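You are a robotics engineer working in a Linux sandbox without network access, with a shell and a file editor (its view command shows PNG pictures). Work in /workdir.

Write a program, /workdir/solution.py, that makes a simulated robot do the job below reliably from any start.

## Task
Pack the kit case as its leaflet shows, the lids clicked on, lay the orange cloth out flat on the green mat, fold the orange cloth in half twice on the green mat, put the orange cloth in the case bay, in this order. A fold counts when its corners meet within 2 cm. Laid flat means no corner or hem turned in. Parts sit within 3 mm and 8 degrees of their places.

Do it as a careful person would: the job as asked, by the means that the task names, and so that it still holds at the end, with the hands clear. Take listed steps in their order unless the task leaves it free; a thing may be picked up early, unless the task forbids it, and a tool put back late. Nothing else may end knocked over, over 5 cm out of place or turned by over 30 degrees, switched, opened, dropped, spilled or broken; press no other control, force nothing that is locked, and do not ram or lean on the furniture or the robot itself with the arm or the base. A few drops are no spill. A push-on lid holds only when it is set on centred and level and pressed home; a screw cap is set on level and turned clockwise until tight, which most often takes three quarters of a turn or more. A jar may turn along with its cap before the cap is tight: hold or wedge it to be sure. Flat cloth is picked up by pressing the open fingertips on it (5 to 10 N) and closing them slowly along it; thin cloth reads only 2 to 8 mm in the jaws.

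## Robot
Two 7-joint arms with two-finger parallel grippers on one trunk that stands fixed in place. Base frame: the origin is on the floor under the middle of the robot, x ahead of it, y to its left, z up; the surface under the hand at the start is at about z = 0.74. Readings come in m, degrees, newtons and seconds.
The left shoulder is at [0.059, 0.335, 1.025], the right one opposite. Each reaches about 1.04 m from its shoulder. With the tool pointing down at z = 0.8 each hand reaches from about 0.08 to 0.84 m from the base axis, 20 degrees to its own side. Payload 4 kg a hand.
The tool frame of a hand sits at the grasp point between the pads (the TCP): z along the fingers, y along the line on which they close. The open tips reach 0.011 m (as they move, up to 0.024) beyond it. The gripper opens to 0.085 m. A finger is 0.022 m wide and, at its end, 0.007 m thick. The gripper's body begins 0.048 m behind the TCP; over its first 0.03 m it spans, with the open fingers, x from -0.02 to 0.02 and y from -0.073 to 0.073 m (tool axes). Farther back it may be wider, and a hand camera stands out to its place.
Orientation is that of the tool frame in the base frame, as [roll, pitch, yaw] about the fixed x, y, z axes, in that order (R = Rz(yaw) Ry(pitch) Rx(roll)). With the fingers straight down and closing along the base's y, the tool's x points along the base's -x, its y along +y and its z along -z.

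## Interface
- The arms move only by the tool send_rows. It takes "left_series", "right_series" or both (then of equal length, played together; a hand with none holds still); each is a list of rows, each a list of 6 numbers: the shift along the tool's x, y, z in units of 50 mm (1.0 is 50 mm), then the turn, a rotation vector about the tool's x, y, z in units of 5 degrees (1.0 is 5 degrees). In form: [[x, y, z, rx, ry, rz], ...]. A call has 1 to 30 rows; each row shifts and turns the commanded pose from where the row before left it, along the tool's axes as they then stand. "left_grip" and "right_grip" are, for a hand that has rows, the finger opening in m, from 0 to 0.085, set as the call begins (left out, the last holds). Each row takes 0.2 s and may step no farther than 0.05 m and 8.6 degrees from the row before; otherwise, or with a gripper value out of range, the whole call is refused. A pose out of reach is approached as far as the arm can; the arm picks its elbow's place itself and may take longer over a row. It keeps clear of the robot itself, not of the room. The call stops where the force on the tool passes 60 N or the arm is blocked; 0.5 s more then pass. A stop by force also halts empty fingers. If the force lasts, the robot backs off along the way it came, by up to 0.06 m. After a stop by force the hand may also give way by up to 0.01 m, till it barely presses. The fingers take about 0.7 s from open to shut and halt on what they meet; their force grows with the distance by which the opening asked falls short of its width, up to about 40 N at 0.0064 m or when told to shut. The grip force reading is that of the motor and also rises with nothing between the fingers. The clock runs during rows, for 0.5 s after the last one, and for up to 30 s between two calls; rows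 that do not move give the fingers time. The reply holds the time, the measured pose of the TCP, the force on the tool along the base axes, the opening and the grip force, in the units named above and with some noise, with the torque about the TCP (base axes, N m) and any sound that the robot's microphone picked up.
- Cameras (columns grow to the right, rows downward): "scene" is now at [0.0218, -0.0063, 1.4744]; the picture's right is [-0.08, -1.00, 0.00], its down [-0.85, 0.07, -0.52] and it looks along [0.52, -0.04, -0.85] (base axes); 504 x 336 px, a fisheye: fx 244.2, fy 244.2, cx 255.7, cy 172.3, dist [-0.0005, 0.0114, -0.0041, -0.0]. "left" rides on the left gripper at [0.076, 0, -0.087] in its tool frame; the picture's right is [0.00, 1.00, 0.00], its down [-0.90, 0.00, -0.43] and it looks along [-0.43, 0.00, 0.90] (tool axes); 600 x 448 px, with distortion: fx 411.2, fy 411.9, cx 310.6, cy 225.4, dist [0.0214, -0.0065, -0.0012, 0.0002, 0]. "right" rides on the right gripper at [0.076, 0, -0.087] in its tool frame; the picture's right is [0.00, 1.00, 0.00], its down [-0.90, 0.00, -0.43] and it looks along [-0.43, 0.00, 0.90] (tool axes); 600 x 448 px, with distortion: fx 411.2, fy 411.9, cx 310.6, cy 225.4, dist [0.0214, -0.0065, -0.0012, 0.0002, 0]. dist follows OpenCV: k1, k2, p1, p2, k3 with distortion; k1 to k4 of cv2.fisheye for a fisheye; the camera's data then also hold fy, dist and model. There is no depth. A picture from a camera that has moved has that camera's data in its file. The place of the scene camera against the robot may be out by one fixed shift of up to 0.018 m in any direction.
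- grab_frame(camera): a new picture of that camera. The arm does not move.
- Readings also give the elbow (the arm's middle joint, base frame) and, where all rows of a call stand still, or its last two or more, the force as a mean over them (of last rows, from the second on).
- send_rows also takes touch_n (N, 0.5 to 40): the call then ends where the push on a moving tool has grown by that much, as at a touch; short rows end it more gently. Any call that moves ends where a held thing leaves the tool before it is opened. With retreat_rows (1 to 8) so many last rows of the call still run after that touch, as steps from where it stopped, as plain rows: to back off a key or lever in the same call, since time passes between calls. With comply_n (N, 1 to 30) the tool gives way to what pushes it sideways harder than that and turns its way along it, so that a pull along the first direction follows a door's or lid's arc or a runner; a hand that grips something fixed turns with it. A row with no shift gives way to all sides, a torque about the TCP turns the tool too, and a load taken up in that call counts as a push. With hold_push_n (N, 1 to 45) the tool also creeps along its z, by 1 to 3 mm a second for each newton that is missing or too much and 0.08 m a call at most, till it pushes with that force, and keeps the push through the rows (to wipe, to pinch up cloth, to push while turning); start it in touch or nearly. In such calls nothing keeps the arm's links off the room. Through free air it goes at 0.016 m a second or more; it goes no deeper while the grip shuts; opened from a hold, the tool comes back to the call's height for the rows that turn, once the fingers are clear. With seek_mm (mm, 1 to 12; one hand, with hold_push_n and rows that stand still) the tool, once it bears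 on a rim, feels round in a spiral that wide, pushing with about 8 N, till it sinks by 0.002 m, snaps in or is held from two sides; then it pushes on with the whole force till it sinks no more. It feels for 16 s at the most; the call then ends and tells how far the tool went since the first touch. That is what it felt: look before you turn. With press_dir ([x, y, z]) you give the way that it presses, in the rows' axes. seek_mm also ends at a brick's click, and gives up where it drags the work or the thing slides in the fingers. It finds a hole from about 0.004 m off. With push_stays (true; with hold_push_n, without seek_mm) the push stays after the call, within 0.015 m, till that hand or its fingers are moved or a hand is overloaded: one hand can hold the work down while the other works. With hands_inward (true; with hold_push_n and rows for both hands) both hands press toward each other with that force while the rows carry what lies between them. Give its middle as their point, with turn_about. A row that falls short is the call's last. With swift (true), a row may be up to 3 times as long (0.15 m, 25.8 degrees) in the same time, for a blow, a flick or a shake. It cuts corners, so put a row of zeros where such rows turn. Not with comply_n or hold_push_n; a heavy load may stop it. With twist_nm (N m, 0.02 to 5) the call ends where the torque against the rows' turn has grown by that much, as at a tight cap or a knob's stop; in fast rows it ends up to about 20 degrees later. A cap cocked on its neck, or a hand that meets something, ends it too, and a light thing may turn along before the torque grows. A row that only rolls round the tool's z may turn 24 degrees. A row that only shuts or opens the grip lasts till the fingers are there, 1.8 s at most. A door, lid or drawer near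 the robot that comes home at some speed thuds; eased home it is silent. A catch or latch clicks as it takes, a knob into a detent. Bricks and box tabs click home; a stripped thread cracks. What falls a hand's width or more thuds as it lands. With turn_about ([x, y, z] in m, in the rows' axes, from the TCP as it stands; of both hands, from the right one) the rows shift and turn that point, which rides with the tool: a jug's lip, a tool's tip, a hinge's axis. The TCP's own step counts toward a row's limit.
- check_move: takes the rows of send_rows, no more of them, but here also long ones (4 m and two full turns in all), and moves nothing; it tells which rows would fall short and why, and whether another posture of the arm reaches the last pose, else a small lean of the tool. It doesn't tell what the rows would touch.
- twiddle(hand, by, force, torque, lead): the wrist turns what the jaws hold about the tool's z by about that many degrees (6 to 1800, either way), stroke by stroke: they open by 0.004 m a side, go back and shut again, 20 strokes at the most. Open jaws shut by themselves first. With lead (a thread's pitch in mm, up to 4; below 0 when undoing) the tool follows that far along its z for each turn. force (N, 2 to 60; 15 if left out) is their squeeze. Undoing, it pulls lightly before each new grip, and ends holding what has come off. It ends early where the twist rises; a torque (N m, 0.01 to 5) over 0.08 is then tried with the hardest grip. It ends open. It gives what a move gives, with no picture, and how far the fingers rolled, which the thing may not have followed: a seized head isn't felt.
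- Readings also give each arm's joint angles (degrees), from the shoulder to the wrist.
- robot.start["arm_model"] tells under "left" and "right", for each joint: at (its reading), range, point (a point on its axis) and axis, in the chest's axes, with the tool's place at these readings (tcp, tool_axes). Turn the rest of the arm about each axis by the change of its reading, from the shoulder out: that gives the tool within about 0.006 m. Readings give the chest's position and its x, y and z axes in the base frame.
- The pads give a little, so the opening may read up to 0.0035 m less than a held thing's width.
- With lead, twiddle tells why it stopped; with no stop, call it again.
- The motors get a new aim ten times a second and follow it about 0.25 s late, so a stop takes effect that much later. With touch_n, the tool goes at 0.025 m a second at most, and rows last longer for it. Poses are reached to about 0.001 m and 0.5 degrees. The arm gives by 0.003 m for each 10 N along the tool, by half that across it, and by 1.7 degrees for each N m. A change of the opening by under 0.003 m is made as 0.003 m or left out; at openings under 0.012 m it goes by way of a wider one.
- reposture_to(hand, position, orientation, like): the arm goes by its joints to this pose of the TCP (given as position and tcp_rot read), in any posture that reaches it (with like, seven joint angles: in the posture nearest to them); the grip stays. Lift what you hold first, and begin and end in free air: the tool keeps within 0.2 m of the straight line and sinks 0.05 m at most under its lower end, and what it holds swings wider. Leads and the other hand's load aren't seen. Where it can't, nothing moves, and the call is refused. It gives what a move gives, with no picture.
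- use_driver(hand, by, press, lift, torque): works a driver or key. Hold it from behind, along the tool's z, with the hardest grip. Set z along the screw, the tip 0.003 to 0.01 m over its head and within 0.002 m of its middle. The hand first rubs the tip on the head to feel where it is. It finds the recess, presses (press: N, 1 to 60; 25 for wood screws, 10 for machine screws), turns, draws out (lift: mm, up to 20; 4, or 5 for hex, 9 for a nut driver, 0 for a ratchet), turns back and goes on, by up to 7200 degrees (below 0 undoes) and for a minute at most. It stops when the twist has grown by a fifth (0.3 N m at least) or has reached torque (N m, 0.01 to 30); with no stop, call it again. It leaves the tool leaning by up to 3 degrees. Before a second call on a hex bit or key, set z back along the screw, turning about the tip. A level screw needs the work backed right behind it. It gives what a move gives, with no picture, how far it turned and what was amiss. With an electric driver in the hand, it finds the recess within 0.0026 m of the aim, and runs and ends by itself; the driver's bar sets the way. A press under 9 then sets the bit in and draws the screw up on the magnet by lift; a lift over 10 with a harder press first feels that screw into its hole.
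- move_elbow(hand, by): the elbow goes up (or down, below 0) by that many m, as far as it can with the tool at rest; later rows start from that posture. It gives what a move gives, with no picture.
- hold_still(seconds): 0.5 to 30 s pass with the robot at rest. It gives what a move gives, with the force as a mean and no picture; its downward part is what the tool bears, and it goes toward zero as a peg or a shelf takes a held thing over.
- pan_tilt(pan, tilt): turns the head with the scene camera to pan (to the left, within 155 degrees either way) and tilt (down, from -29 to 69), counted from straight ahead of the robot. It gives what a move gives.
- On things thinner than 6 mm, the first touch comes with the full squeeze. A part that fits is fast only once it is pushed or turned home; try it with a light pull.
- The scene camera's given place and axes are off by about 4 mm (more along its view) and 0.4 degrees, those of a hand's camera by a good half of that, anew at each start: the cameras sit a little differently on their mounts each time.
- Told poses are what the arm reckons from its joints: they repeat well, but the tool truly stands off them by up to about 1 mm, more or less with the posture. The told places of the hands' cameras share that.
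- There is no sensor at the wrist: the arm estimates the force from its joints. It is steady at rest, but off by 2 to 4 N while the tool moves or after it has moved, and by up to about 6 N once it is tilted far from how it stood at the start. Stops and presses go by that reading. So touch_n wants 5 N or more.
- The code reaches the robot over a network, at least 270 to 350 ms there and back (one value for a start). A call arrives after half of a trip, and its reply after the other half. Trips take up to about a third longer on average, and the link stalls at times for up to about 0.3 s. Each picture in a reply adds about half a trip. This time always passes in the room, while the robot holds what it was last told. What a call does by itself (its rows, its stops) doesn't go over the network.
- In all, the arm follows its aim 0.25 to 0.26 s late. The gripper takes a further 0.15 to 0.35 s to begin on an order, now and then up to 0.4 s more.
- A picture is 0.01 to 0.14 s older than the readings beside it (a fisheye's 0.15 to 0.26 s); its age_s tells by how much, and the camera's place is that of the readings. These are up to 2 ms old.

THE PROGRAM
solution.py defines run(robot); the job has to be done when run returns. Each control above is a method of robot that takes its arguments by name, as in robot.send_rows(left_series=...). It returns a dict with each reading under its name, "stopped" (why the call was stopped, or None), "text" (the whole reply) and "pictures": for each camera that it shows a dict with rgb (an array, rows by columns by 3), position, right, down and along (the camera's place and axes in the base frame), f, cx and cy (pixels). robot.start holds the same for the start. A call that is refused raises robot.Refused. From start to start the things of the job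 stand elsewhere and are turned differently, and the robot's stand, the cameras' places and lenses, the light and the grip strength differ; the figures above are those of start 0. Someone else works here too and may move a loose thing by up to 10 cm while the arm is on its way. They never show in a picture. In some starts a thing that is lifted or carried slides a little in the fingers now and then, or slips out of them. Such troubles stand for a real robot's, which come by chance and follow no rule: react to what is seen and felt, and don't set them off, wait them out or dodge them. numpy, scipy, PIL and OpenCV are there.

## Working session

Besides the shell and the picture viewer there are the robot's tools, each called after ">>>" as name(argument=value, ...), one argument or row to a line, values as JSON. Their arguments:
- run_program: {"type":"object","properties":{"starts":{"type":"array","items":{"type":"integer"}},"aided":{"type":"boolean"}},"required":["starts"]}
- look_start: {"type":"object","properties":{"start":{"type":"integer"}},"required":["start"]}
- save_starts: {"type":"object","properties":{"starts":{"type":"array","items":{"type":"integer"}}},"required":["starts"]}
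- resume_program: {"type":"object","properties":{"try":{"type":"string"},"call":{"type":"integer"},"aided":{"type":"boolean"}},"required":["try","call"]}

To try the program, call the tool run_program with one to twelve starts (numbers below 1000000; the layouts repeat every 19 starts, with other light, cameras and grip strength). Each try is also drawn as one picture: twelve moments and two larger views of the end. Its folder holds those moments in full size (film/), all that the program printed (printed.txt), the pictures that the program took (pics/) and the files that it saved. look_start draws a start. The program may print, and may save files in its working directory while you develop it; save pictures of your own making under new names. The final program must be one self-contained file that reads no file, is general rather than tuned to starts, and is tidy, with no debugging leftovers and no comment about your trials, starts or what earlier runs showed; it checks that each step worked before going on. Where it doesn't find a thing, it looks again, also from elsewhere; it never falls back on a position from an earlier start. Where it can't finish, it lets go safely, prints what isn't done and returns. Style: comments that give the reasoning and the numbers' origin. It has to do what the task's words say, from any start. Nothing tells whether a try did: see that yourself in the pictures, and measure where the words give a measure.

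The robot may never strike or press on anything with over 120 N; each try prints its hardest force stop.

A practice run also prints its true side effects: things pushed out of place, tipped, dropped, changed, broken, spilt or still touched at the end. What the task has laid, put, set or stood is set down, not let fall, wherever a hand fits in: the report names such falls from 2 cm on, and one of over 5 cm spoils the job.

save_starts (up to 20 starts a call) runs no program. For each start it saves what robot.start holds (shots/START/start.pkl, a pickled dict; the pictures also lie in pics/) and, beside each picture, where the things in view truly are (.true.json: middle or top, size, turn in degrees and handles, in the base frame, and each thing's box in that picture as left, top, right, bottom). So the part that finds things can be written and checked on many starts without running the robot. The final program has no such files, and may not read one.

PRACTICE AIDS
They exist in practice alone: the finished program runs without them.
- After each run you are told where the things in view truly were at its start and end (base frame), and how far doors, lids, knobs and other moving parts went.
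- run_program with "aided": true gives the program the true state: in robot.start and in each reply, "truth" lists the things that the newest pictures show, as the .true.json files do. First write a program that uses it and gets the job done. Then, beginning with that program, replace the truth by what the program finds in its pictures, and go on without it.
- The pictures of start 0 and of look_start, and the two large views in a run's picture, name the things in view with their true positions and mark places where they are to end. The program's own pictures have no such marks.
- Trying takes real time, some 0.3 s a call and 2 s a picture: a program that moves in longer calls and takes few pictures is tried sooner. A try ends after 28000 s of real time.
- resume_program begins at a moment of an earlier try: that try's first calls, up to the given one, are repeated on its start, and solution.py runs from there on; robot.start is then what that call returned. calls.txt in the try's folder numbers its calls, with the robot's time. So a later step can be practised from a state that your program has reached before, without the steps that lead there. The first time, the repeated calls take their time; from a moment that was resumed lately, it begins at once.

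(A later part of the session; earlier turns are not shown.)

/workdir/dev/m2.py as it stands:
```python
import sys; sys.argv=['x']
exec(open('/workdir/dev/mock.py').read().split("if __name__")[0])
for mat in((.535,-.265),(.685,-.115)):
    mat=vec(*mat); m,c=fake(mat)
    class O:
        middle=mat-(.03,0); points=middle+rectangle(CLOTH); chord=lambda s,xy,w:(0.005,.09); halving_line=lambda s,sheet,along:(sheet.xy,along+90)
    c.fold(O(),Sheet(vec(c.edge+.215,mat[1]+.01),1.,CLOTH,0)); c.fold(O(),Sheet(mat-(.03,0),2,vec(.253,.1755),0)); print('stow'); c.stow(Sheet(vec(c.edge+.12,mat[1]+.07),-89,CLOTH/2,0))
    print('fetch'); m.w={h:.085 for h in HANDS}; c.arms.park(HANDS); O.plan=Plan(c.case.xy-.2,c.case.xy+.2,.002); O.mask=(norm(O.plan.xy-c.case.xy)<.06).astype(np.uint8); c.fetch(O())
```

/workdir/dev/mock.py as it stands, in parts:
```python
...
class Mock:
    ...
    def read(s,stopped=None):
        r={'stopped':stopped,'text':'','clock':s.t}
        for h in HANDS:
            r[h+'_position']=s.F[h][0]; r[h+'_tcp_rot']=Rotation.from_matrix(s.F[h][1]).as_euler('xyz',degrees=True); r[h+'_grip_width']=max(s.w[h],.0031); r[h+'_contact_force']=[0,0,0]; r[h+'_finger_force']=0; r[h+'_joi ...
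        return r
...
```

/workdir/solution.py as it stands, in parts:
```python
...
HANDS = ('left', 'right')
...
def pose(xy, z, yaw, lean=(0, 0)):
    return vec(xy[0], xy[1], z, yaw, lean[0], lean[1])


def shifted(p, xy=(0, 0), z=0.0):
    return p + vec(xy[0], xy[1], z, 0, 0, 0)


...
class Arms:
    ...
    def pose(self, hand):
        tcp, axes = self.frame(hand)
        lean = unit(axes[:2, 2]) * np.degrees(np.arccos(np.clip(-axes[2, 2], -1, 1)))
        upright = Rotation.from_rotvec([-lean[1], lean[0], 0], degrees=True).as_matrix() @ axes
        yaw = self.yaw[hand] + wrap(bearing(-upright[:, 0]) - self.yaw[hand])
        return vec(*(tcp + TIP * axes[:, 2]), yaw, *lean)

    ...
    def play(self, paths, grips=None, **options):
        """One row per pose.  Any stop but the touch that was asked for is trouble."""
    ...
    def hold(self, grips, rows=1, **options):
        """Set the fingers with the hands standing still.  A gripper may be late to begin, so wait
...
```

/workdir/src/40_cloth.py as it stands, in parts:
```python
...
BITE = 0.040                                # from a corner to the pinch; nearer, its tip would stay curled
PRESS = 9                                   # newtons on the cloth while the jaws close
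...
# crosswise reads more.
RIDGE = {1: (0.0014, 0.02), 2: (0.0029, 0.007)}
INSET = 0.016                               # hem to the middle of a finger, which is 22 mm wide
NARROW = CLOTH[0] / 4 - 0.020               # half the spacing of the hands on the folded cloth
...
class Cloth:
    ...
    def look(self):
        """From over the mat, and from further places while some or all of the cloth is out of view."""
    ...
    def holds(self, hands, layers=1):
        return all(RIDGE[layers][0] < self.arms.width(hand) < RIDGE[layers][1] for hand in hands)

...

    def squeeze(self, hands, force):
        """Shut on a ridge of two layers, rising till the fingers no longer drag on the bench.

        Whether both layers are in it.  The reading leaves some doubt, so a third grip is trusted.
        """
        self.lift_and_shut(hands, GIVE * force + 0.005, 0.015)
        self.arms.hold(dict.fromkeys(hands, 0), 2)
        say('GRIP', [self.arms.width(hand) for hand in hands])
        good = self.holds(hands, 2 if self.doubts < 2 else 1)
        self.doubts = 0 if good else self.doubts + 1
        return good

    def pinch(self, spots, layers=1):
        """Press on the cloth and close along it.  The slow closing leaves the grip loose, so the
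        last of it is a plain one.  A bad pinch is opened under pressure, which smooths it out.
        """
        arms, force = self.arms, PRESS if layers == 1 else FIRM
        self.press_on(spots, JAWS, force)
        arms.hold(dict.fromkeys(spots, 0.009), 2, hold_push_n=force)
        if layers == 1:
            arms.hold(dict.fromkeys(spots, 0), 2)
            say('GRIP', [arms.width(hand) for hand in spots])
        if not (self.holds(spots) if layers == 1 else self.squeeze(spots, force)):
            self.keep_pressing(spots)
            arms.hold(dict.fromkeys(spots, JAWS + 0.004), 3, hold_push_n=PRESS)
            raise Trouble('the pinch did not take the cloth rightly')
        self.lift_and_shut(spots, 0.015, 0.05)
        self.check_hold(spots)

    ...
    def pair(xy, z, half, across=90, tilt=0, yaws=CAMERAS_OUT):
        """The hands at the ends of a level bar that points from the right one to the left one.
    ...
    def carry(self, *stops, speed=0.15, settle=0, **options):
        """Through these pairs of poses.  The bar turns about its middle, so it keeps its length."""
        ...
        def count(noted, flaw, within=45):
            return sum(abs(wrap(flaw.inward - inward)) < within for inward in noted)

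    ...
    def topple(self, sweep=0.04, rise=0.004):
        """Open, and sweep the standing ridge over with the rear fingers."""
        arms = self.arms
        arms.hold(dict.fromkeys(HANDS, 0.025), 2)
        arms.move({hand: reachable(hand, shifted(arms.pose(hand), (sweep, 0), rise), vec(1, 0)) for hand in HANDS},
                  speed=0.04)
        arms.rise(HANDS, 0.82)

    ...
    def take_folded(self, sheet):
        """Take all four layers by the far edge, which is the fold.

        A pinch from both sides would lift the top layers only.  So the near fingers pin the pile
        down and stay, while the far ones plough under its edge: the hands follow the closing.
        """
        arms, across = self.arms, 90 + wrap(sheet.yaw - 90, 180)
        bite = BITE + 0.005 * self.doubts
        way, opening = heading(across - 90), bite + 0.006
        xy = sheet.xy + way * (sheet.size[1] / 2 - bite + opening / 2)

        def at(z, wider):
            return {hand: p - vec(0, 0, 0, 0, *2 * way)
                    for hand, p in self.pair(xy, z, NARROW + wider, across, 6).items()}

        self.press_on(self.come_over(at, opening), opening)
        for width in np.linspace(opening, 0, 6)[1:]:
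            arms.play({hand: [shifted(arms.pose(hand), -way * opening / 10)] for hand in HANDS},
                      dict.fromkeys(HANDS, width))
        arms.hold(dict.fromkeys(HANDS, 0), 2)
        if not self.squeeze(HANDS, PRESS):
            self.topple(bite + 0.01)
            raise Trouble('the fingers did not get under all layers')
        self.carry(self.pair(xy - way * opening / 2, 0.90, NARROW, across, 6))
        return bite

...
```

```bash
cd /workdir; python dev/sum.py 058; grep -n "GRIP\|TROUBLE\|SPAN\|SHEET\|STEP\|BAY\|PAIR" runs/058_start87/log.txt | cut -c1-150 | head -70
```

```text
87 [6:1.01 z4 f8] [30:0.51 F1 2,7] [41:0.51 F1 2,6] <52:the pinch did not take the cloth rightly> [57:0.50 F1 3,7] [79:0.26 F2 10] <99:the fingers did not get under all layers> [105:0.26 F2 35] <125:the fingers did not get under all layers> [131:0.26 F2 39] [161:BAY F2 55] fetch 0.31 redo LAY102 0.25 LAY176 0.21 <246:stopped in row 4 (left hand): the arm was blocked; the command> 0.21 LAY249 0.24 LAY173 0.32 LAY103 0.71 0.70 0.85 0.86 [386:0.99 z12 f13] [408:0.52 F1 29,30] redo <427:the cloth is not in the jaws> 0.47 LAY209 <460: time up>
17:SHEET 1.007 [ 0.6576 -0.1146] 0.2 [0.3542 0.2556] 0.0076
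39:GRIP [0.0024, 0.0056]
63:SHEET 0.508 [ 0.5754 -0.086 ] -89.5 [0.2556 0.1787] 0.0036
83:SHEET 0.506 [ 0.6559 -0.114 ] 1.1 [0.2566 0.1775] 0.0034
100:GRIP [0.0024, 0.0046]
105:TROUBLE the pinch did not take the cloth rightly
115:SHEET 0.504 [ 0.6547 -0.114 ] -0.6 [0.2577 0.1763] 0.004
132:GRIP [0.0049, 0.0035]
156:SHEET 0.259 [ 0.5537 -0.0423] 89.9 [0.178  0.1307] 0.0042
186:GRIP [0.0105, 0.0032]
193:TROUBLE the fingers did not get under all layers
203:SHEET 0.264 [ 0.5588 -0.0392] -89.6 [0.1784 0.1325] 0.0094
233:GRIP [0.0129, 0.0091]
240:TROUBLE the fingers did not get under all layers
250:SHEET 0.264 [ 0.5921 -0.0379] 88.8 [0.1799 0.1324] 0.0088
280:GRIP [0.0095, 0.0095]
301:BAY [0.1695 0.132 ] 0.0154 [-0.0009 -0.019 ]
302:STEP fetch
310:GRIP [0.0024]
325:SHEET 0.31 [ 0.6939 -0.0374] 29.9 [0.2365 0.1272] 0.0473
326:STEP redo
328:PAIR [(array([0.63, 0.01]), -25, np.float64(0.91)), (array([ 0.609, -0.131]), 73, np.float64(0.69))] 0.34
337:GRIP [0.0032]
348:GRIP [0.0035]
354:SPAN 0.102 [0.0035, 0.0028] [275, -161]
370:SHEET 0.252 [ 0.7673 -0.0825] -56.0 [0.2388 0.1105] 0.066
372:PAIR [(array([0.661, 0.021]), -72, np.float64(0.81)), (array([ 0.75 , -0.182]), 52, np.float64(0.58))] 0.26
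381:GRIP [0.0035]
393:GRIP [0.0084]
399:SPAN 0.176 [0.008, 0.0032] [159, -259]
415:SHEET 0.212 [ 0.83   -0.1538] -82.3 [0.2559 0.0785] 0.0311
417:PAIR [(array([ 0.789, -0.185]), -87, np.float64(0.41)), (array([ 0.856, -0.292]), 105, np.float64(0.78))] 0.03
426:GRIP [0.0066]
436:TROUBLE stopped in row 4 (left hand): the arm was blocked; the commanded pose is now the measured one
444:SHEET 0.214 [ 0.8314 -0.1524] -79.4 [0.2402 0.0863] 0.0367
446:PAIR [(array([ 0.811, -0.019]), -57, np.float64(0.42)), (array([ 0.841, -0.28 ]), 87, np.float64(0.64))] 0.05
455:GRIP [0.0063]
467:GRIP [0.0038]
473:SPAN 0.249 [0.0038, 0.0059] [138, -195]
489:SHEET 0.237 [ 0.8249 -0.1183] 81.6 [0.289  0.0717] 0.0337
491:PAIR [(array([ 0.768, -0.133]), -4, np.float64(0.51)), (array([ 0.806, -0.272]), 81, np.float64(0.72))] 0.09
500:GRIP [0.0073]
512:GRIP [0.0021]
518:SPAN 0.173 [0.0018, 0.0056] [127, -185]
534:SHEET 0.321 [ 0.7787 -0.1366] -65.0 [0.221  0.1324] 0.042
536:PAIR [(array([0.801, 0.008]), -93, np.float64(0.3)), (array([ 0.639, -0.096]), 20, np.float64(0.85))] 0.13
546:GRIP [0.0024]
557:GRIP [0.0028]
563:SPAN 0.103 [0.0028, 0.0024] [217, -186]
579:SHEET 0.708 [ 0.6923 -0.1021] -6.7 [0.2932 0.2193] 0.0267
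602:SHEET 0.698 [ 0.6551 -0.1139] -89.3 [0.2875 0.2199] 0.0276
629:SHEET 0.852 [ 0.705  -0.1221] 89.7 [0.3064 0.2535] 0.0221
650:SHEET 0.858 [ 0.6521 -0.1154] -0.1 [0.3078 0.2544] 0.0229
675:SHEET 0.994 [ 0.655  -0.1122] -1.7 [0.3522 0.2551] 0.0129
693:GRIP [0.0024, 0.0024]
717:SHEET 0.518 [ 0.5783 -0.082 ] -88.6 [0.2659 0.1762] 0.0125
718:STEP redo
720:PAIR [(array([0.488, 0.034]), -33, np.float64(0.8)), (array([ 0.496, -0.22 ]), 48, np.float64(0.9))] 1.43
730:GRIP [0.0028]
741:GRIP [0.0018]
745:TROUBLE the cloth is not in the jaws
755:SHEET 0.465 [ 0.7124 -0.1373] -79.7 [0.2476 0.1885] 0.0606
757:PAIR [(array([0.804, 0.002]), -146, np.float64(0.54)), (array([ 0.83 , -0.237]), 148, np.float64(0.74))] 0.51
767:GRIP [0.0105]
779:GRIP [0.0024]
785:SPAN 0.209 [0.0028, 0.0101] [149, -133]
```

```bash
cd /workdir; sed -n '133,203p' runs/058_start87/log.txt | cut -c1-190; python dev/off.py 058
```

```text
67 l 0.6562 -0.0485 0.7534 269 -0 -6 F 1.6 -3.9 -1.3 w 0.0049 33.5 q 29 68 -1 39 -4 69 -117 t 701.2 457  
67 r 0.6540 -0.1812 0.7564 -271 -0 6 F 0.0 0.4 -1.6 w 0.0035 38.0 q 23 57 26 69 -32 60 -81 t 701.2 457  
68 l 0.6551 -0.0466 0.8987 269 1 -7 F 0.5 -3.3 -1.0 w 0.0049 33.5 q 29 60 0 30 -5 85 -118 t 703.1 472  
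68 r 0.6531 -0.1803 0.8981 -271 0 6 F -0.6 2.9 -1.9 w 0.0035 37.9 q 24 47 29 61 -27 76 -86 t 703.1 472  
69 l 0.4017 0.0237 0.8822 270 -35 -6 F 0.7 -4.9 -0.2 w 0.0049 32.7 q 22 49 -9 68 -14 90 -116 t 706.0 493  
69 r 0.4012 -0.1117 0.8802 -270 -34 7 F 1.1 6.2 -2.7 w 0.0035 38.0 q 32 46 24 79 -28 93 -92 t 706.0 493  
70 l 0.4732 0.0226 0.7780 270 -35 -6 F -1.8 -5.7 2.4 w 0.0049 33.1 q 21 66 -6 51 -14 92 -112 t 708.3 510  
70 r 0.4739 -0.1132 0.7780 -270 -35 6 F 1.3 5.6 -1.8 w 0.0035 37.9 q 26 63 22 62 -31 94 -91 t 708.3 510  
71 l 0.5814 0.0229 0.7647 270 -24 -6 F -1.9 -5.2 0.9 w 0.0049 32.8 q 22 73 -3 29 -11 96 -112 t 710.2 526  
71 r 0.5816 -0.1130 0.7652 -270 -30 6 F -0.1 7.1 -1.1 w 0.0035 38.6 q 20 75 22 29 -32 105 -98 t 710.2 526  
72 l 0.5973 0.0233 0.7553 270 -21 -6 F -0.3 -6.8 -0.6 w 0.0049 33.2 q 21 74 -2 28 -11 93 -112 t 711.7 540  
72 r 0.5977 -0.1126 0.7559 -270 -27 6 F -1.7 7.0 -2.2 w 0.0035 37.3 q 19 75 22 29 -32 102 -98 t 711.7 540  
73 l 0.5975 0.0228 0.7570 270 -21 -6 F 0.5 0.7 0.7 w 0.0248 0.1 q 21 74 -2 28 -11 94 -112 t 714.6 557  
73 r 0.5981 -0.1116 0.7567 -270 -27 6 F -0.3 0.6 -2.0 w 0.0248 0.1 q 19 75 22 29 -32 102 -98 t 714.6 557  
74 l 0.6376 0.0268 0.7579 270 -14 -6 F -0.2 0.8 0.5 w 0.0248 0.0 q 22 73 0 29 -9 88 -111 t 716.8 561  
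74 r 0.6377 -0.1168 0.7583 -270 -19 6 F 1.2 0.8 -1.6 w 0.0248 0.1 q 19 73 23 30 -31 96 -97 t 716.8 561  
75 l 0.6377 0.0273 0.8197 270 -12 -6 F 1.2 0.1 0.9 w 0.0248 0.1 q 22 67 0 30 -9 90 -111 t 718.4 563  
75 r 0.6373 -0.1175 0.8194 -270 -18 6 F -0.1 -1.1 -1.6 w 0.0248 0.1 q 19 68 23 30 -30 99 -98 t 718.4 563  
76 l 0.3991 0.3987 1.0000 180 -0 -0 F -0.3 -0.2 -0.6 w 0.0851 0.0 q -22 7 -12 102 1 69 9 t 722.8 567  
76 r 0.6629 -0.1146 1.0602 -180 25 0 F -0.5 -1.6 -0.2 w 0.0847 0.0 q 35 28 18 68 0 60 -20 t 722.8 567  
77 pic right 388_right [[0.493, 0.046, 0.746], [0.498, 0.047, 0.741], [0.493, 0.044, 0.743], [0.49, 0.043, 0.745]] 0.27 0.754
78 r 0.5531 0.0047 1.0603 -180 25 -0 F -2.6 -1.3 1.5 w 0.0847 0.1 q 55 24 19 74 8 62 -41 t 725.7 571  
79 pic right 390_right
SHEET 0.259 [ 0.5537 -0.0423] 89.9 [0.178  0.1307] 0.0042
80 r 0.4028 -0.4006 1.0006 -180 0 0 F -1.3 0.0 -1.2 w 0.0847 0.1 q 15 7 30 103 -4 70 16 t 730.8 576  
81 l 0.6729 0.2520 1.0605 180 25 0 F 0.5 -0.9 -0.5 w 0.0851 0.0 q -1 24 -16 75 14 57 -18 t 733.9 578  
82 pic left 394_left
83 l 0.6013 0.0617 0.8893 270 -2 -6 F -0.2 -0.6 -0.6 w 0.0465 0.1 q 22 45 0 62 -5 71 -111 t 738.9 584  
83 r 0.6002 -0.1447 0.8884 -270 -2 6 F -0.8 0.7 -1.8 w 0.0458 0.0 q 35 46 40 70 -35 76 -83 t 738.9 584  
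84 l 0.6016 0.0261 0.8004 270 -2 -6 F 1.1 -1.1 -0.2 w 0.0465 0.0 q 25 53 0 64 -6 62 -112 t 740.5 585  
84 r 0.6025 -0.1111 0.8006 -270 -2 6 F -1.2 -2.3 -0.4 w 0.0458 0.0 q 36 52 37 74 -39 66 -83 t 740.5 585  
85 l 0.6033 0.0259 0.7597 270 -2 -6 F 0.7 -1.1 2.8 w 0.0465 0.0 q 25 56 0 65 -7 57 -111 t 741.8 587  
85 r 0.6024 -0.1109 0.7607 -270 -2 6 F -0.3 -1.1 0.0 w 0.0458 0.1 q 36 55 35 75 -41 61 -81 t 741.8 587  
86 l 0.6030 0.0258 0.7419 270 -2 -6 F 0.0 -1.2 3.2 w 0.0465 0.8 q 25 57 0 66 -7 55 -111 t 744.0 590 {'touch_n': 5} ["stopped in row 6 (left hand): the force on the tool changed by as much as
87 r 0.6031 -0.1106 0.7396 -270 -2 6 F -0.4 -0.9 -0.3 w 0.0458 0.3 q 35 57 34 76 -41 59 -81 t 746.3 597 {'touch_n': 5} ["stopped in row 7 (right hand): the force on the tool changed by as mu
88 l 0.6034 0.0254 0.7411 270 -2 -6 F -0.3 1.5 7.6 w 0.0469 1.3 q 25 58 0 65 -7 55 -111 t 747.8 601 {'hold_push_n': 9} 
88 r 0.6031 -0.1107 0.7391 -270 -2 6 F -0.9 -1.9 8.6 w 0.0469 1.8 q 35 57 34 75 -41 59 -81 t 747.8 601 {'hold_push_n': 9} 
89 l 0.5991 0.0248 0.7423 270 -2 -6 F -1.1 0.3 9.2 w 0.0374 2.0 q 25 57 0 66 -7 55 -111 t 749.3 607  
89 r 0.5986 -0.1102 0.7403 -270 -2 6 F -1.6 -1.1 11.5 w 0.0374 2.5 q 36 57 34 76 -41 59 -81 t 749.3 607  
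90 l 0.5952 0.0245 0.7429 270 -2 -6 F -0.4 -0.2 9.3 w 0.0287 1.7 q 26 56 0 68 -7 54 -111 t 750.9 613  
90 r 0.5945 -0.1100 0.7411 -270 -2 6 F -0.9 -1.5 12.6 w 0.0287 2.2 q 36 56 34 78 -41 58 -80 t 750.9 613  
91 l 0.5927 0.0244 0.7446 270 -2 -6 F 3.4 0.5 11.1 w 0.0171 3.1 q 26 56 0 69 -7 53 -111 t 752.5 619  
91 r 0.5926 -0.1093 0.7424 -270 -1 6 F 1.1 -0.4 13.9 w 0.0171 3.3 q 36 56 34 79 -42 57 -80 t 752.5 619  
92 l 0.5872 0.0248 0.7446 270 -2 -6 F 1.1 -0.7 11.1 w 0.0123 21.6 q 26 55 0 70 -7 52 -112 t 754.1 625  
92 r 0.5878 -0.1096 0.7425 -270 -1 6 F 2.2 -0.4 14.6 w 0.0115 18.6 q 37 55 34 80 -42 56 -80 t 754.1 625  
93 l 0.5829 0.0244 0.7449 270 -2 -6 F 2.4 -1.7 11.5 w 0.0109 37.6 q 26 55 0 71 -8 52 -111 t 755.8 633  
93 r 0.5826 -0.1093 0.7426 -270 -2 6 F 0.7 1.0 13.7 w 0.0035 19.4 q 37 55 34 81 -42 56 -79 t 755.8 633  
94 l 0.5829 0.0244 0.7449 270 -2 -6 F 2.4 -1.7 11.5 w 0.0109 37.8 q 26 55 0 71 -8 52 -111 t 757.1 639  
94 r 0.5824 -0.1093 0.7427 -270 -2 6 F 0.0 0.8 13.8 w 0.0032 37.7 q 37 55 34 81 -42 56 -79 t 757.1 639  
95 l 0.5798 0.0247 0.7464 270 -2 -6 F 1.6 -2.1 1.5 w 0.0105 37.8 q 26 55 0 71 -8 52 -111 t 758.8 646  
95 r 0.5794 -0.1089 0.7444 -270 -2 6 F -0.6 1.5 1.0 w 0.0032 37.3 q 37 54 34 81 -41 56 -80 t 758.8 646  
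96 l 0.5798 0.0251 0.7460 270 -2 -6 F 1.4 -2.5 1.9 w 0.0105 37.8 q 26 55 0 71 -8 52 -111 t 760.2 652  
96 r 0.5793 -0.1087 0.7445 -270 -2 6 F -0.7 1.6 1.0 w 0.0032 37.8 q 37 54 34 81 -41 56 -80 t 760.2 652  
GRIP [0.0105, 0.0032]
97 l 0.5798 0.0251 0.7460 270 -2 -6 F 1.1 -1.6 0.1 w 0.0245 0.1 q 26 55 0 71 -8 52 -111 t 762.0 660  
97 r 0.5792 -0.1097 0.7426 -270 -2 6 F -1.6 -0.6 -0.9 w 0.0252 0.1 q 37 55 34 82 -41 56 -79 t 762.0 660  
98 l 0.6291 0.0253 0.7491 270 -2 -6 F -0.5 -0.3 1.5 w 0.0245 0.1 q 25 60 0 58 -8 60 -110 t 764.3 668  
98 r 0.6289 -0.1103 0.7461 -270 -2 6 F -2.4 -0.4 -1.6 w 0.0252 0.2 q 33 59 34 69 -40 63 -83 t 764.3 668  
99 l 0.6285 0.0253 0.8200 270 -2 -6 F 0.8 -1.0 -0.6 w 0.0245 0.0 q 25 55 1 55 -8 68 -111 t 766.4 673  
99 r 0.6291 -0.1099 0.8198 -270 -2 6 F -1.0 -0.1 0.0 w 0.0252 0.1 q 34 54 36 66 -37 71 -86 t 766.4 673  
TROUBLE the fingers did not get under all layers
100 l 0.6285 0.0254 0.8200 270 -2 -6 F 0.6 -0.9 -0.7 w 0.0304 0.2 q 25 55 1 55 -8 68 -111 t 768.3 676  
100 r 0.6290 -0.1099 0.8197 -270 -2 6 F -1.3 0.0 -0.1 w 0.0301 0.1 q 34 54 36 66 -37 71 -86 t 768.3 676  
101 l 0.6383 0.0255 0.8954 270 -2 -6 F 0.1 -0.9 -0.8 w 0.0304 0.2 q 25 53 2 45 -8 80 -112 t 770.0 678  
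101 r 0.6383 -0.1099 0.8946 -270 -2 6 F -0.3 -1.2 -1.0 w 0.0301 0.2 q 33 51 38 57 -35 81 -89 t 770.0 678  
102 l 0.4014 0.4001 0.9994 180 0 0 F -1.0 -0.7 -0.6 w 0.0851 0.1 q -21 7 -10 102 1 69 10 t 774.1 681  
102 r 0.6630 -0.1152 1.0605 -180 25 0 F -2.5 -1.0 -1.5 w 0.0847 0.2 q 41 29 30 69 -8 61 -15 t 774.1 681  
103 pic right 416_right [[0.525, 0.056, 0.742], [0.501, 0.047, 0.741], [0.496, 0.045, 0.743], [0.493, 0.042, 0.747]] 0.27 0.761
104 r 0.5479 0.0044 1.0584 -180 25 -0 F -2.4 -0.9 -0.9 w 0.0847 0.2 q 63 25 32 75 1 62 -36 t 777.0 685  
105 pic right 418_right
SHEET 0.264 [ 0.5588 -0.0392] -89.6 [0.1784 0.1325] 0.0094
058_start87 30 F1 size [256. 179.] flaw 4 0:(-0,3,z2) 3:(1,5,z1) 1:(5,6,z4) 2:(0,3,z1)
058_start87 41 F1 size [257. 178.] flaw 3 0:(3,2,z2) 3:(4,3,z1) 1:(3,5,z4) 2:(-1,2,z1)
058_start87 57 F1 size [258. 176.] flaw 4 0:(3,2,z2) 3:(6,2,z1) 1:(7,3,z4) 2:(1,2,z1)
058_start87 79 F2 size [178. 131.] flaw 4 0:(1,4,z6) 3:(4,2,z5) 1:(-0,9,z1) 2:(3,4,z3)
058_start87 105 F2 size [178. 132.] flaw 9 0:(-6,33,z2) 3:(8,1,z7) 1:(3,9,z1) 2:(5,4,z3)
058_start87 131 F2 size [180. 132.] flaw 9 0:(-3,34,z2) 3:(12,-1,z8) 1:(6,5,z2) 2:(9,0,z3)
058_start87 161 BAY size [170. 132.] flaw 15 3:(0,0,z9) 2:(2,8,z7) 1:(2,9,z6) 0:(46,30,z1)
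058_start87 408 F1 size [266. 176.] flaw 12 0:(-9,21,z5) 3:(11,1,z1) 1:(27,3,z3) 2:(-3,4,z3)
```

```bash
cd /workdir; grep -h "GRIP\|BAY" runs/042_start{57,58,60,61,62,63,65,67,68,69,71,73}/log.txt runs/047*/log.txt | grep -B1 BAY | cut -c1-100 | paste - - - ; python dev/off.py 047 | cut -c1-200
```

```text
GRIP [0.0044, 0.0056]	BAY	--
GRIP [0.0057, 0.006]	BAY	--
GRIP [0.0043, 0.0047]	BAY	--
GRIP [0.0035, 0.004]	BAY	--
GRIP [0.0035, 0.0047]	BAY	--
GRIP [0.0025, 0.0112]	BAY	--
GRIP [0.004, 0.0043]	BAY [0.1743 0.1264] 0.0089 [-0.0159 -0.016 ]	--
GRIP [0.004, 0.0044]	BAY [0.1722 0.13  ] 0.007 [-0.015 -0.02 ]	--
GRIP [0.0048, 0.0053]	BAY [0.1701 0.1209] 0.0055 [-0.0192 -0.0231]	--
GRIP [0.0036, 0.0025]	BAY [0.1854 0.1541] 0.0342 [0.0426 0.0033]	--
GRIP [0.0122, 0.0043]	BAY [0.1725 0.1222] 0.0033 [-0.0169 -0.018 ]	--
GRIP [0.0039, 0.0035]	BAY [0.1741 0.1248] 0.0073 [-0.017 -0.02 ]	
047_start78 353 F1 size [266. 180.] flaw 11 0:(-3,15,z1) 3:(10,0,z2) 1:(13,4,z1) 2:(2,6,z8)
047_start81 257 F1 size [259. 177.] flaw 6 0:(1,3,z7) 3:(4,2,z12) 1:(34,38,z1) 2:(3,6,z1)
047_start81 271 F1 size [254. 175.] flaw 7 0:(4,2,z7) 3:(5,1,z12) 1:(32,39,z1) 2:(8,3,z10)
047_start81 295 F2 size [177. 130.] flaw 5 0:(7,4,z31) 3:(9,9,z35) 1:(26,10,z19) 2:(-3,24,z1)
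047_start81 322 BAY size [174. 126.] flaw 9 0:(0,19,z19) 3:(10,11,z19) 1:(0,15,z15) 2:(16,0,z1)
047_start82 163 F2 size [148. 131.] flaw 38 0:(45,-2,z1) 3:(-2,0,z1) 1:(8,-4,z2) 2:(40,6,z6)
047_start82 266 F1 size [258. 178.] flaw 3 0:(-1,10,z5) 3:(1,1,z2) 1:(4,4,z1) 2:(1,1,z3)
047_start82 288 F2 size [178. 130.] flaw 4 0:(3,-1,z6) 3:(1,1,z6) 1:(4,2,z1) 2:(-2,19,z1)
047_start82 312 BAY size [172. 130.] flaw 7 0:(0,11,z6) 3:(14,3,z6) 1:(1,12,z1) 2:(18,0,z1)
047_start83 159 F2 size [167. 156.] flaw 54 0:(21,21,z1) 3:(15,26,z2) 1:(13,-10,z1) 2:(11,-26,z2)
047_start83 340 F1 size [258. 178.] flaw 9 0:(0,2,z2) 3:(3,4,z1) 1:(9,4,z1) 2:(-1,8,z2)
047_start83 354 F1 size [254. 176.] flaw 5 0:(-1,4,z2) 3:(0,4,z1) 1:(9,3,z2) 2:(0,5,z2)
047_start83 369 F1 size [256. 176.] flaw 4 0:(1,3,z2) 3:(-0,5,z1) 1:(10,2,z2) 2:(0,4,z2)
047_start83 391 F2 size [176. 129.] flaw 3 0:(-2,15,z1) 3:(4,4,z3) 1:(5,8,z7) 2:(2,1,z5)
047_start83 418 BAY size [170. 121.] flaw 6 1:(2,8,z7) 2:(0,2,z6) 3:(1,1,z4) 0:(1,0,z1)
047_start84 156 F2 size [162. 153.] flaw 32 0:(42,-15,z2) 3:(-7,46,z11) 1:(16,45,z1) 2:(17,43,z7)
047_start84 361 F1 size [260. 178.] flaw 5 0:(4,5,z1) 3:(2,2,z3) 1:(-0,5,z5) 2:(5,4,z6)
047_start84 376 F1 size [259. 176.] flaw 6 0:(7,0,z2) 3:(5,3,z3) 1:(-0,3,z4) 2:(8,4,z6)
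047_start84 391 F1 size [260. 175.] flaw 6 0:(8,0,z2) 3:(5,3,z3) 1:(-2,4,z6) 2:(16,-2,z5)
047_start85 176 F2 size [172. 152.] flaw 48 0:(17,24,z1) 3:(44,-22,z2) 1:(27,-11,z2) 2:(-11,5,z1)
047_start85 301 F1 size [259. 179.] flaw 5 0:(8,13,z1) 3:(0,1,z1) 1:(-3,34,z1) 2:(2,2,z1)
047_start85 315 F1 size [258. 184.] flaw 8 0:(5,18,z1) 3:(-0,2,z1) 1:(-3,33,z1) 2:(9,-1,z1)
047_start85 330 F1 size [260. 184.] flaw 15 0:(7,18,z1) 3:(0,2,z1) 1:(-1,32,z1) 2:(14,-1,z1)
047_start86 320 F1 size [257. 178.] flaw 4 0:(-2,8,z3) 3:(4,0,z2) 1:(7,7,z3) 2:(0,0,z2)
047_start86 335 F1 size [256. 177.] flaw 8 0:(-0,5,z3) 3:(17,-3,z1) 1:(5,8,z2) 2:(7,-3,z4)
047_start86 350 F1 size [255. 176.] flaw 9 0:(-0,3,z4) 3:(7,-0,z4) 1:(7,7,z2) 2:(9,-2,z3)
047_start86 372 F2 size [176. 129.] flaw 2 0:(1,-0,z7) 3:(2,5,z8) 1:(4,9,z1) 2:(-3,17,z1)
047_start86 396 BAY size [185. 154.] flaw 34 0:(4,129,z62) 1:(0,123,z47) 3:(33,20,z14) 2:(36,0,z1)
047_start87 281 F1 size [258. 174.] flaw 8 0:(1,60,z1) 3:(5,-2,z1) 1:(37,17,z3) 2:(3,3,z2)
047_start87 296 F1 size [255. 175.] flaw 8 0:(-0,61,z1) 3:(7,-1,z1) 1:(37,25,z3) 2:(4,4,z3)
047_start89 174 F2 size [156. 135.] flaw 41 0:(41,-3,z22) 3:(-2,9,z1) 1:(-7,49,z1) 2:(-2,47,z3)
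047_start89 241 F2 size [188. 137.] flaw 30 0:(64,-2,z9) 3:(31,5,z1) 1:(82,58,z34) 2:(17,-12,z1)
047_start89 266 F2 size [185. 136.] flaw 27 0:(75,2,z5) 3:(24,7,z1) 1:(88,52,z35) 2:(13,-10,z1)
047_start91 290 F1 size [259. 178.] flaw 3 0:(5,3,z1) 3:(2,-0,z2) 1:(0,5,z1) 2:(-1,0,z3)
047_start91 311 F2 size [177. 128.] flaw 3 0:(0,2,z2) 3:(0,3,z4) 1:(4,2,z1) 2:(-2,14,z1)
047_start91 335 BAY size [172. 122.] flaw 3 3:(5,24,z9) 0:(0,0,z3) 1:(0,4,z2) 2:(3,1,z1)
047_start93 157 F2 size [197. 124.] flaw 27 0:(27,8,z2) 3:(67,-27,z2) 1:(17,-10,z2) 2:(-4,1,z1)
047_start93 175 F2 size [209. 120.] flaw 30 0:(28,7,z1) 3:(77,-32,z2) 1:(19,-11,z2) 2:(0,4,z2)
047_start93 398 F1 size [260. 180.] flaw 7 0:(4,6,z6) 3:(4,6,z1) 1:(3,3,z5) 2:(-1,11,z1)
047_start93 419 F2 size [177. 130.] flaw 4 0:(6,2,z7) 3:(3,-1,z2) 1:(-3,23,z1) 2:(3,6,z1)
047_start93 446 BAY size [174. 125.] flaw 7 0:(13,4,z9) 3:(0,8,z7) 2:(0,9,z5) 1:(15,0,z1)
```

```bash
cd /workdir; python - <<'EOF'
p='src/40_cloth.py'; s=open(p).read()
def rep(a,b):
    global s
    assert s.count(a)==1,(s.count(a),a)
    s=s.replace(a,b)
rep("RIDGE = {1: (0.0014, 0.02), 2: (0.0029, 0.007)}","RIDGE = {1: (0.0014, 0.02), 2: (0.0029, 0.007), 4: (0.0027, 0.02)}\nPLOUGH = 0.034")
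rep("def squeeze(self, hands, force):","def squeeze(self, hands, force, layers):")
rep("self.holds(hands, 2 if self.doubts < 2 else 1)","self.holds(hands, layers if self.doubts < 2 else 1)")
rep("self.squeeze(spots, force))","self.squeeze(spots, force, layers))")
rep("bite = BITE + 0.005 * self.doubts","bite = PLOUGH + 0.005 * self.doubts")
rep('''        for width in np.linspace(opening, 0, 6)[1:]:
            arms.play({hand: [shifted(arms.pose(hand), -way * opening / 10)] for hand in HANDS},
                      dict.fromkeys(HANDS, width))
        arms.hold(dict.fromkeys(HANDS, 0), 2)
        if not self.squeeze(HANDS, PRESS):
            self.topple(bite + 0.01)
''','''        for width in np.linspace(opening, 0, 6)[1:]:
            arms.play({hand: [shifted(arms.pose(hand), -way * opening / 10)] for hand in HANDS},
                      dict.fromkeys(HANDS, width))
            say('PIC', self.eyes.look('left') and '') if 0.1 < width / opening < 0.7 else 0
        if not self.squeeze(HANDS, PRESS, 4):
            self.topple(bite, 0.012)
''')
rep('''        self.carry(self.pair(xy - way * opening / 2, 0.90, NARROW, across, 6))
''','''        say('PIC', self.eyes.look('left') and '')
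        self.carry(self.pair(xy - way * opening / 2, 0.90, NARROW, across, 6))
        say('HANG', self.eyes.look('left') and '', self.eyes.look('scene') and '')
''')
open(p,'w').write(s)
EOF
cat > dev/var.py <<'EOF'
START=int(_os.getcwd().split('start')[-1]); PLOUGH=[.024,.029,.034][START%3]; MAX_REAL=2900
_say=say
def say(*a):
    _say(*a)
    if a[:1]==('STEP',): raise SystemExit('dev stop')
EOF
cat src/*.py dev/hook.py dev/var.py > solution.py; python -c "
import ast;ast.parse(open('solution.py').read())"; python dev/m2.py | grep -c .
```

```text
109
```

```bash
cd /workdir; sed -i 's/PLOUGH=\[.024,.029,.034\]\[START%3\]/PLOUGH=.024 if START in(96,100,105,108,111) else .034 if START in(98,101) else .029/' dev/var.py; cat src/*.py dev/hook.py dev/var.py > solution.py; tail -6 solution.py
```

```text
Arms.call=_logged
START=int(_os.getcwd().split('start')[-1]); PLOUGH=.024 if START in(96,100,105,108,111) else .034 if START in(98,101) else .029; MAX_REAL=2900
_say=say
def say(*a):
    _say(*a)
    if a[:1]==('STEP',): raise SystemExit('dev stop')
```

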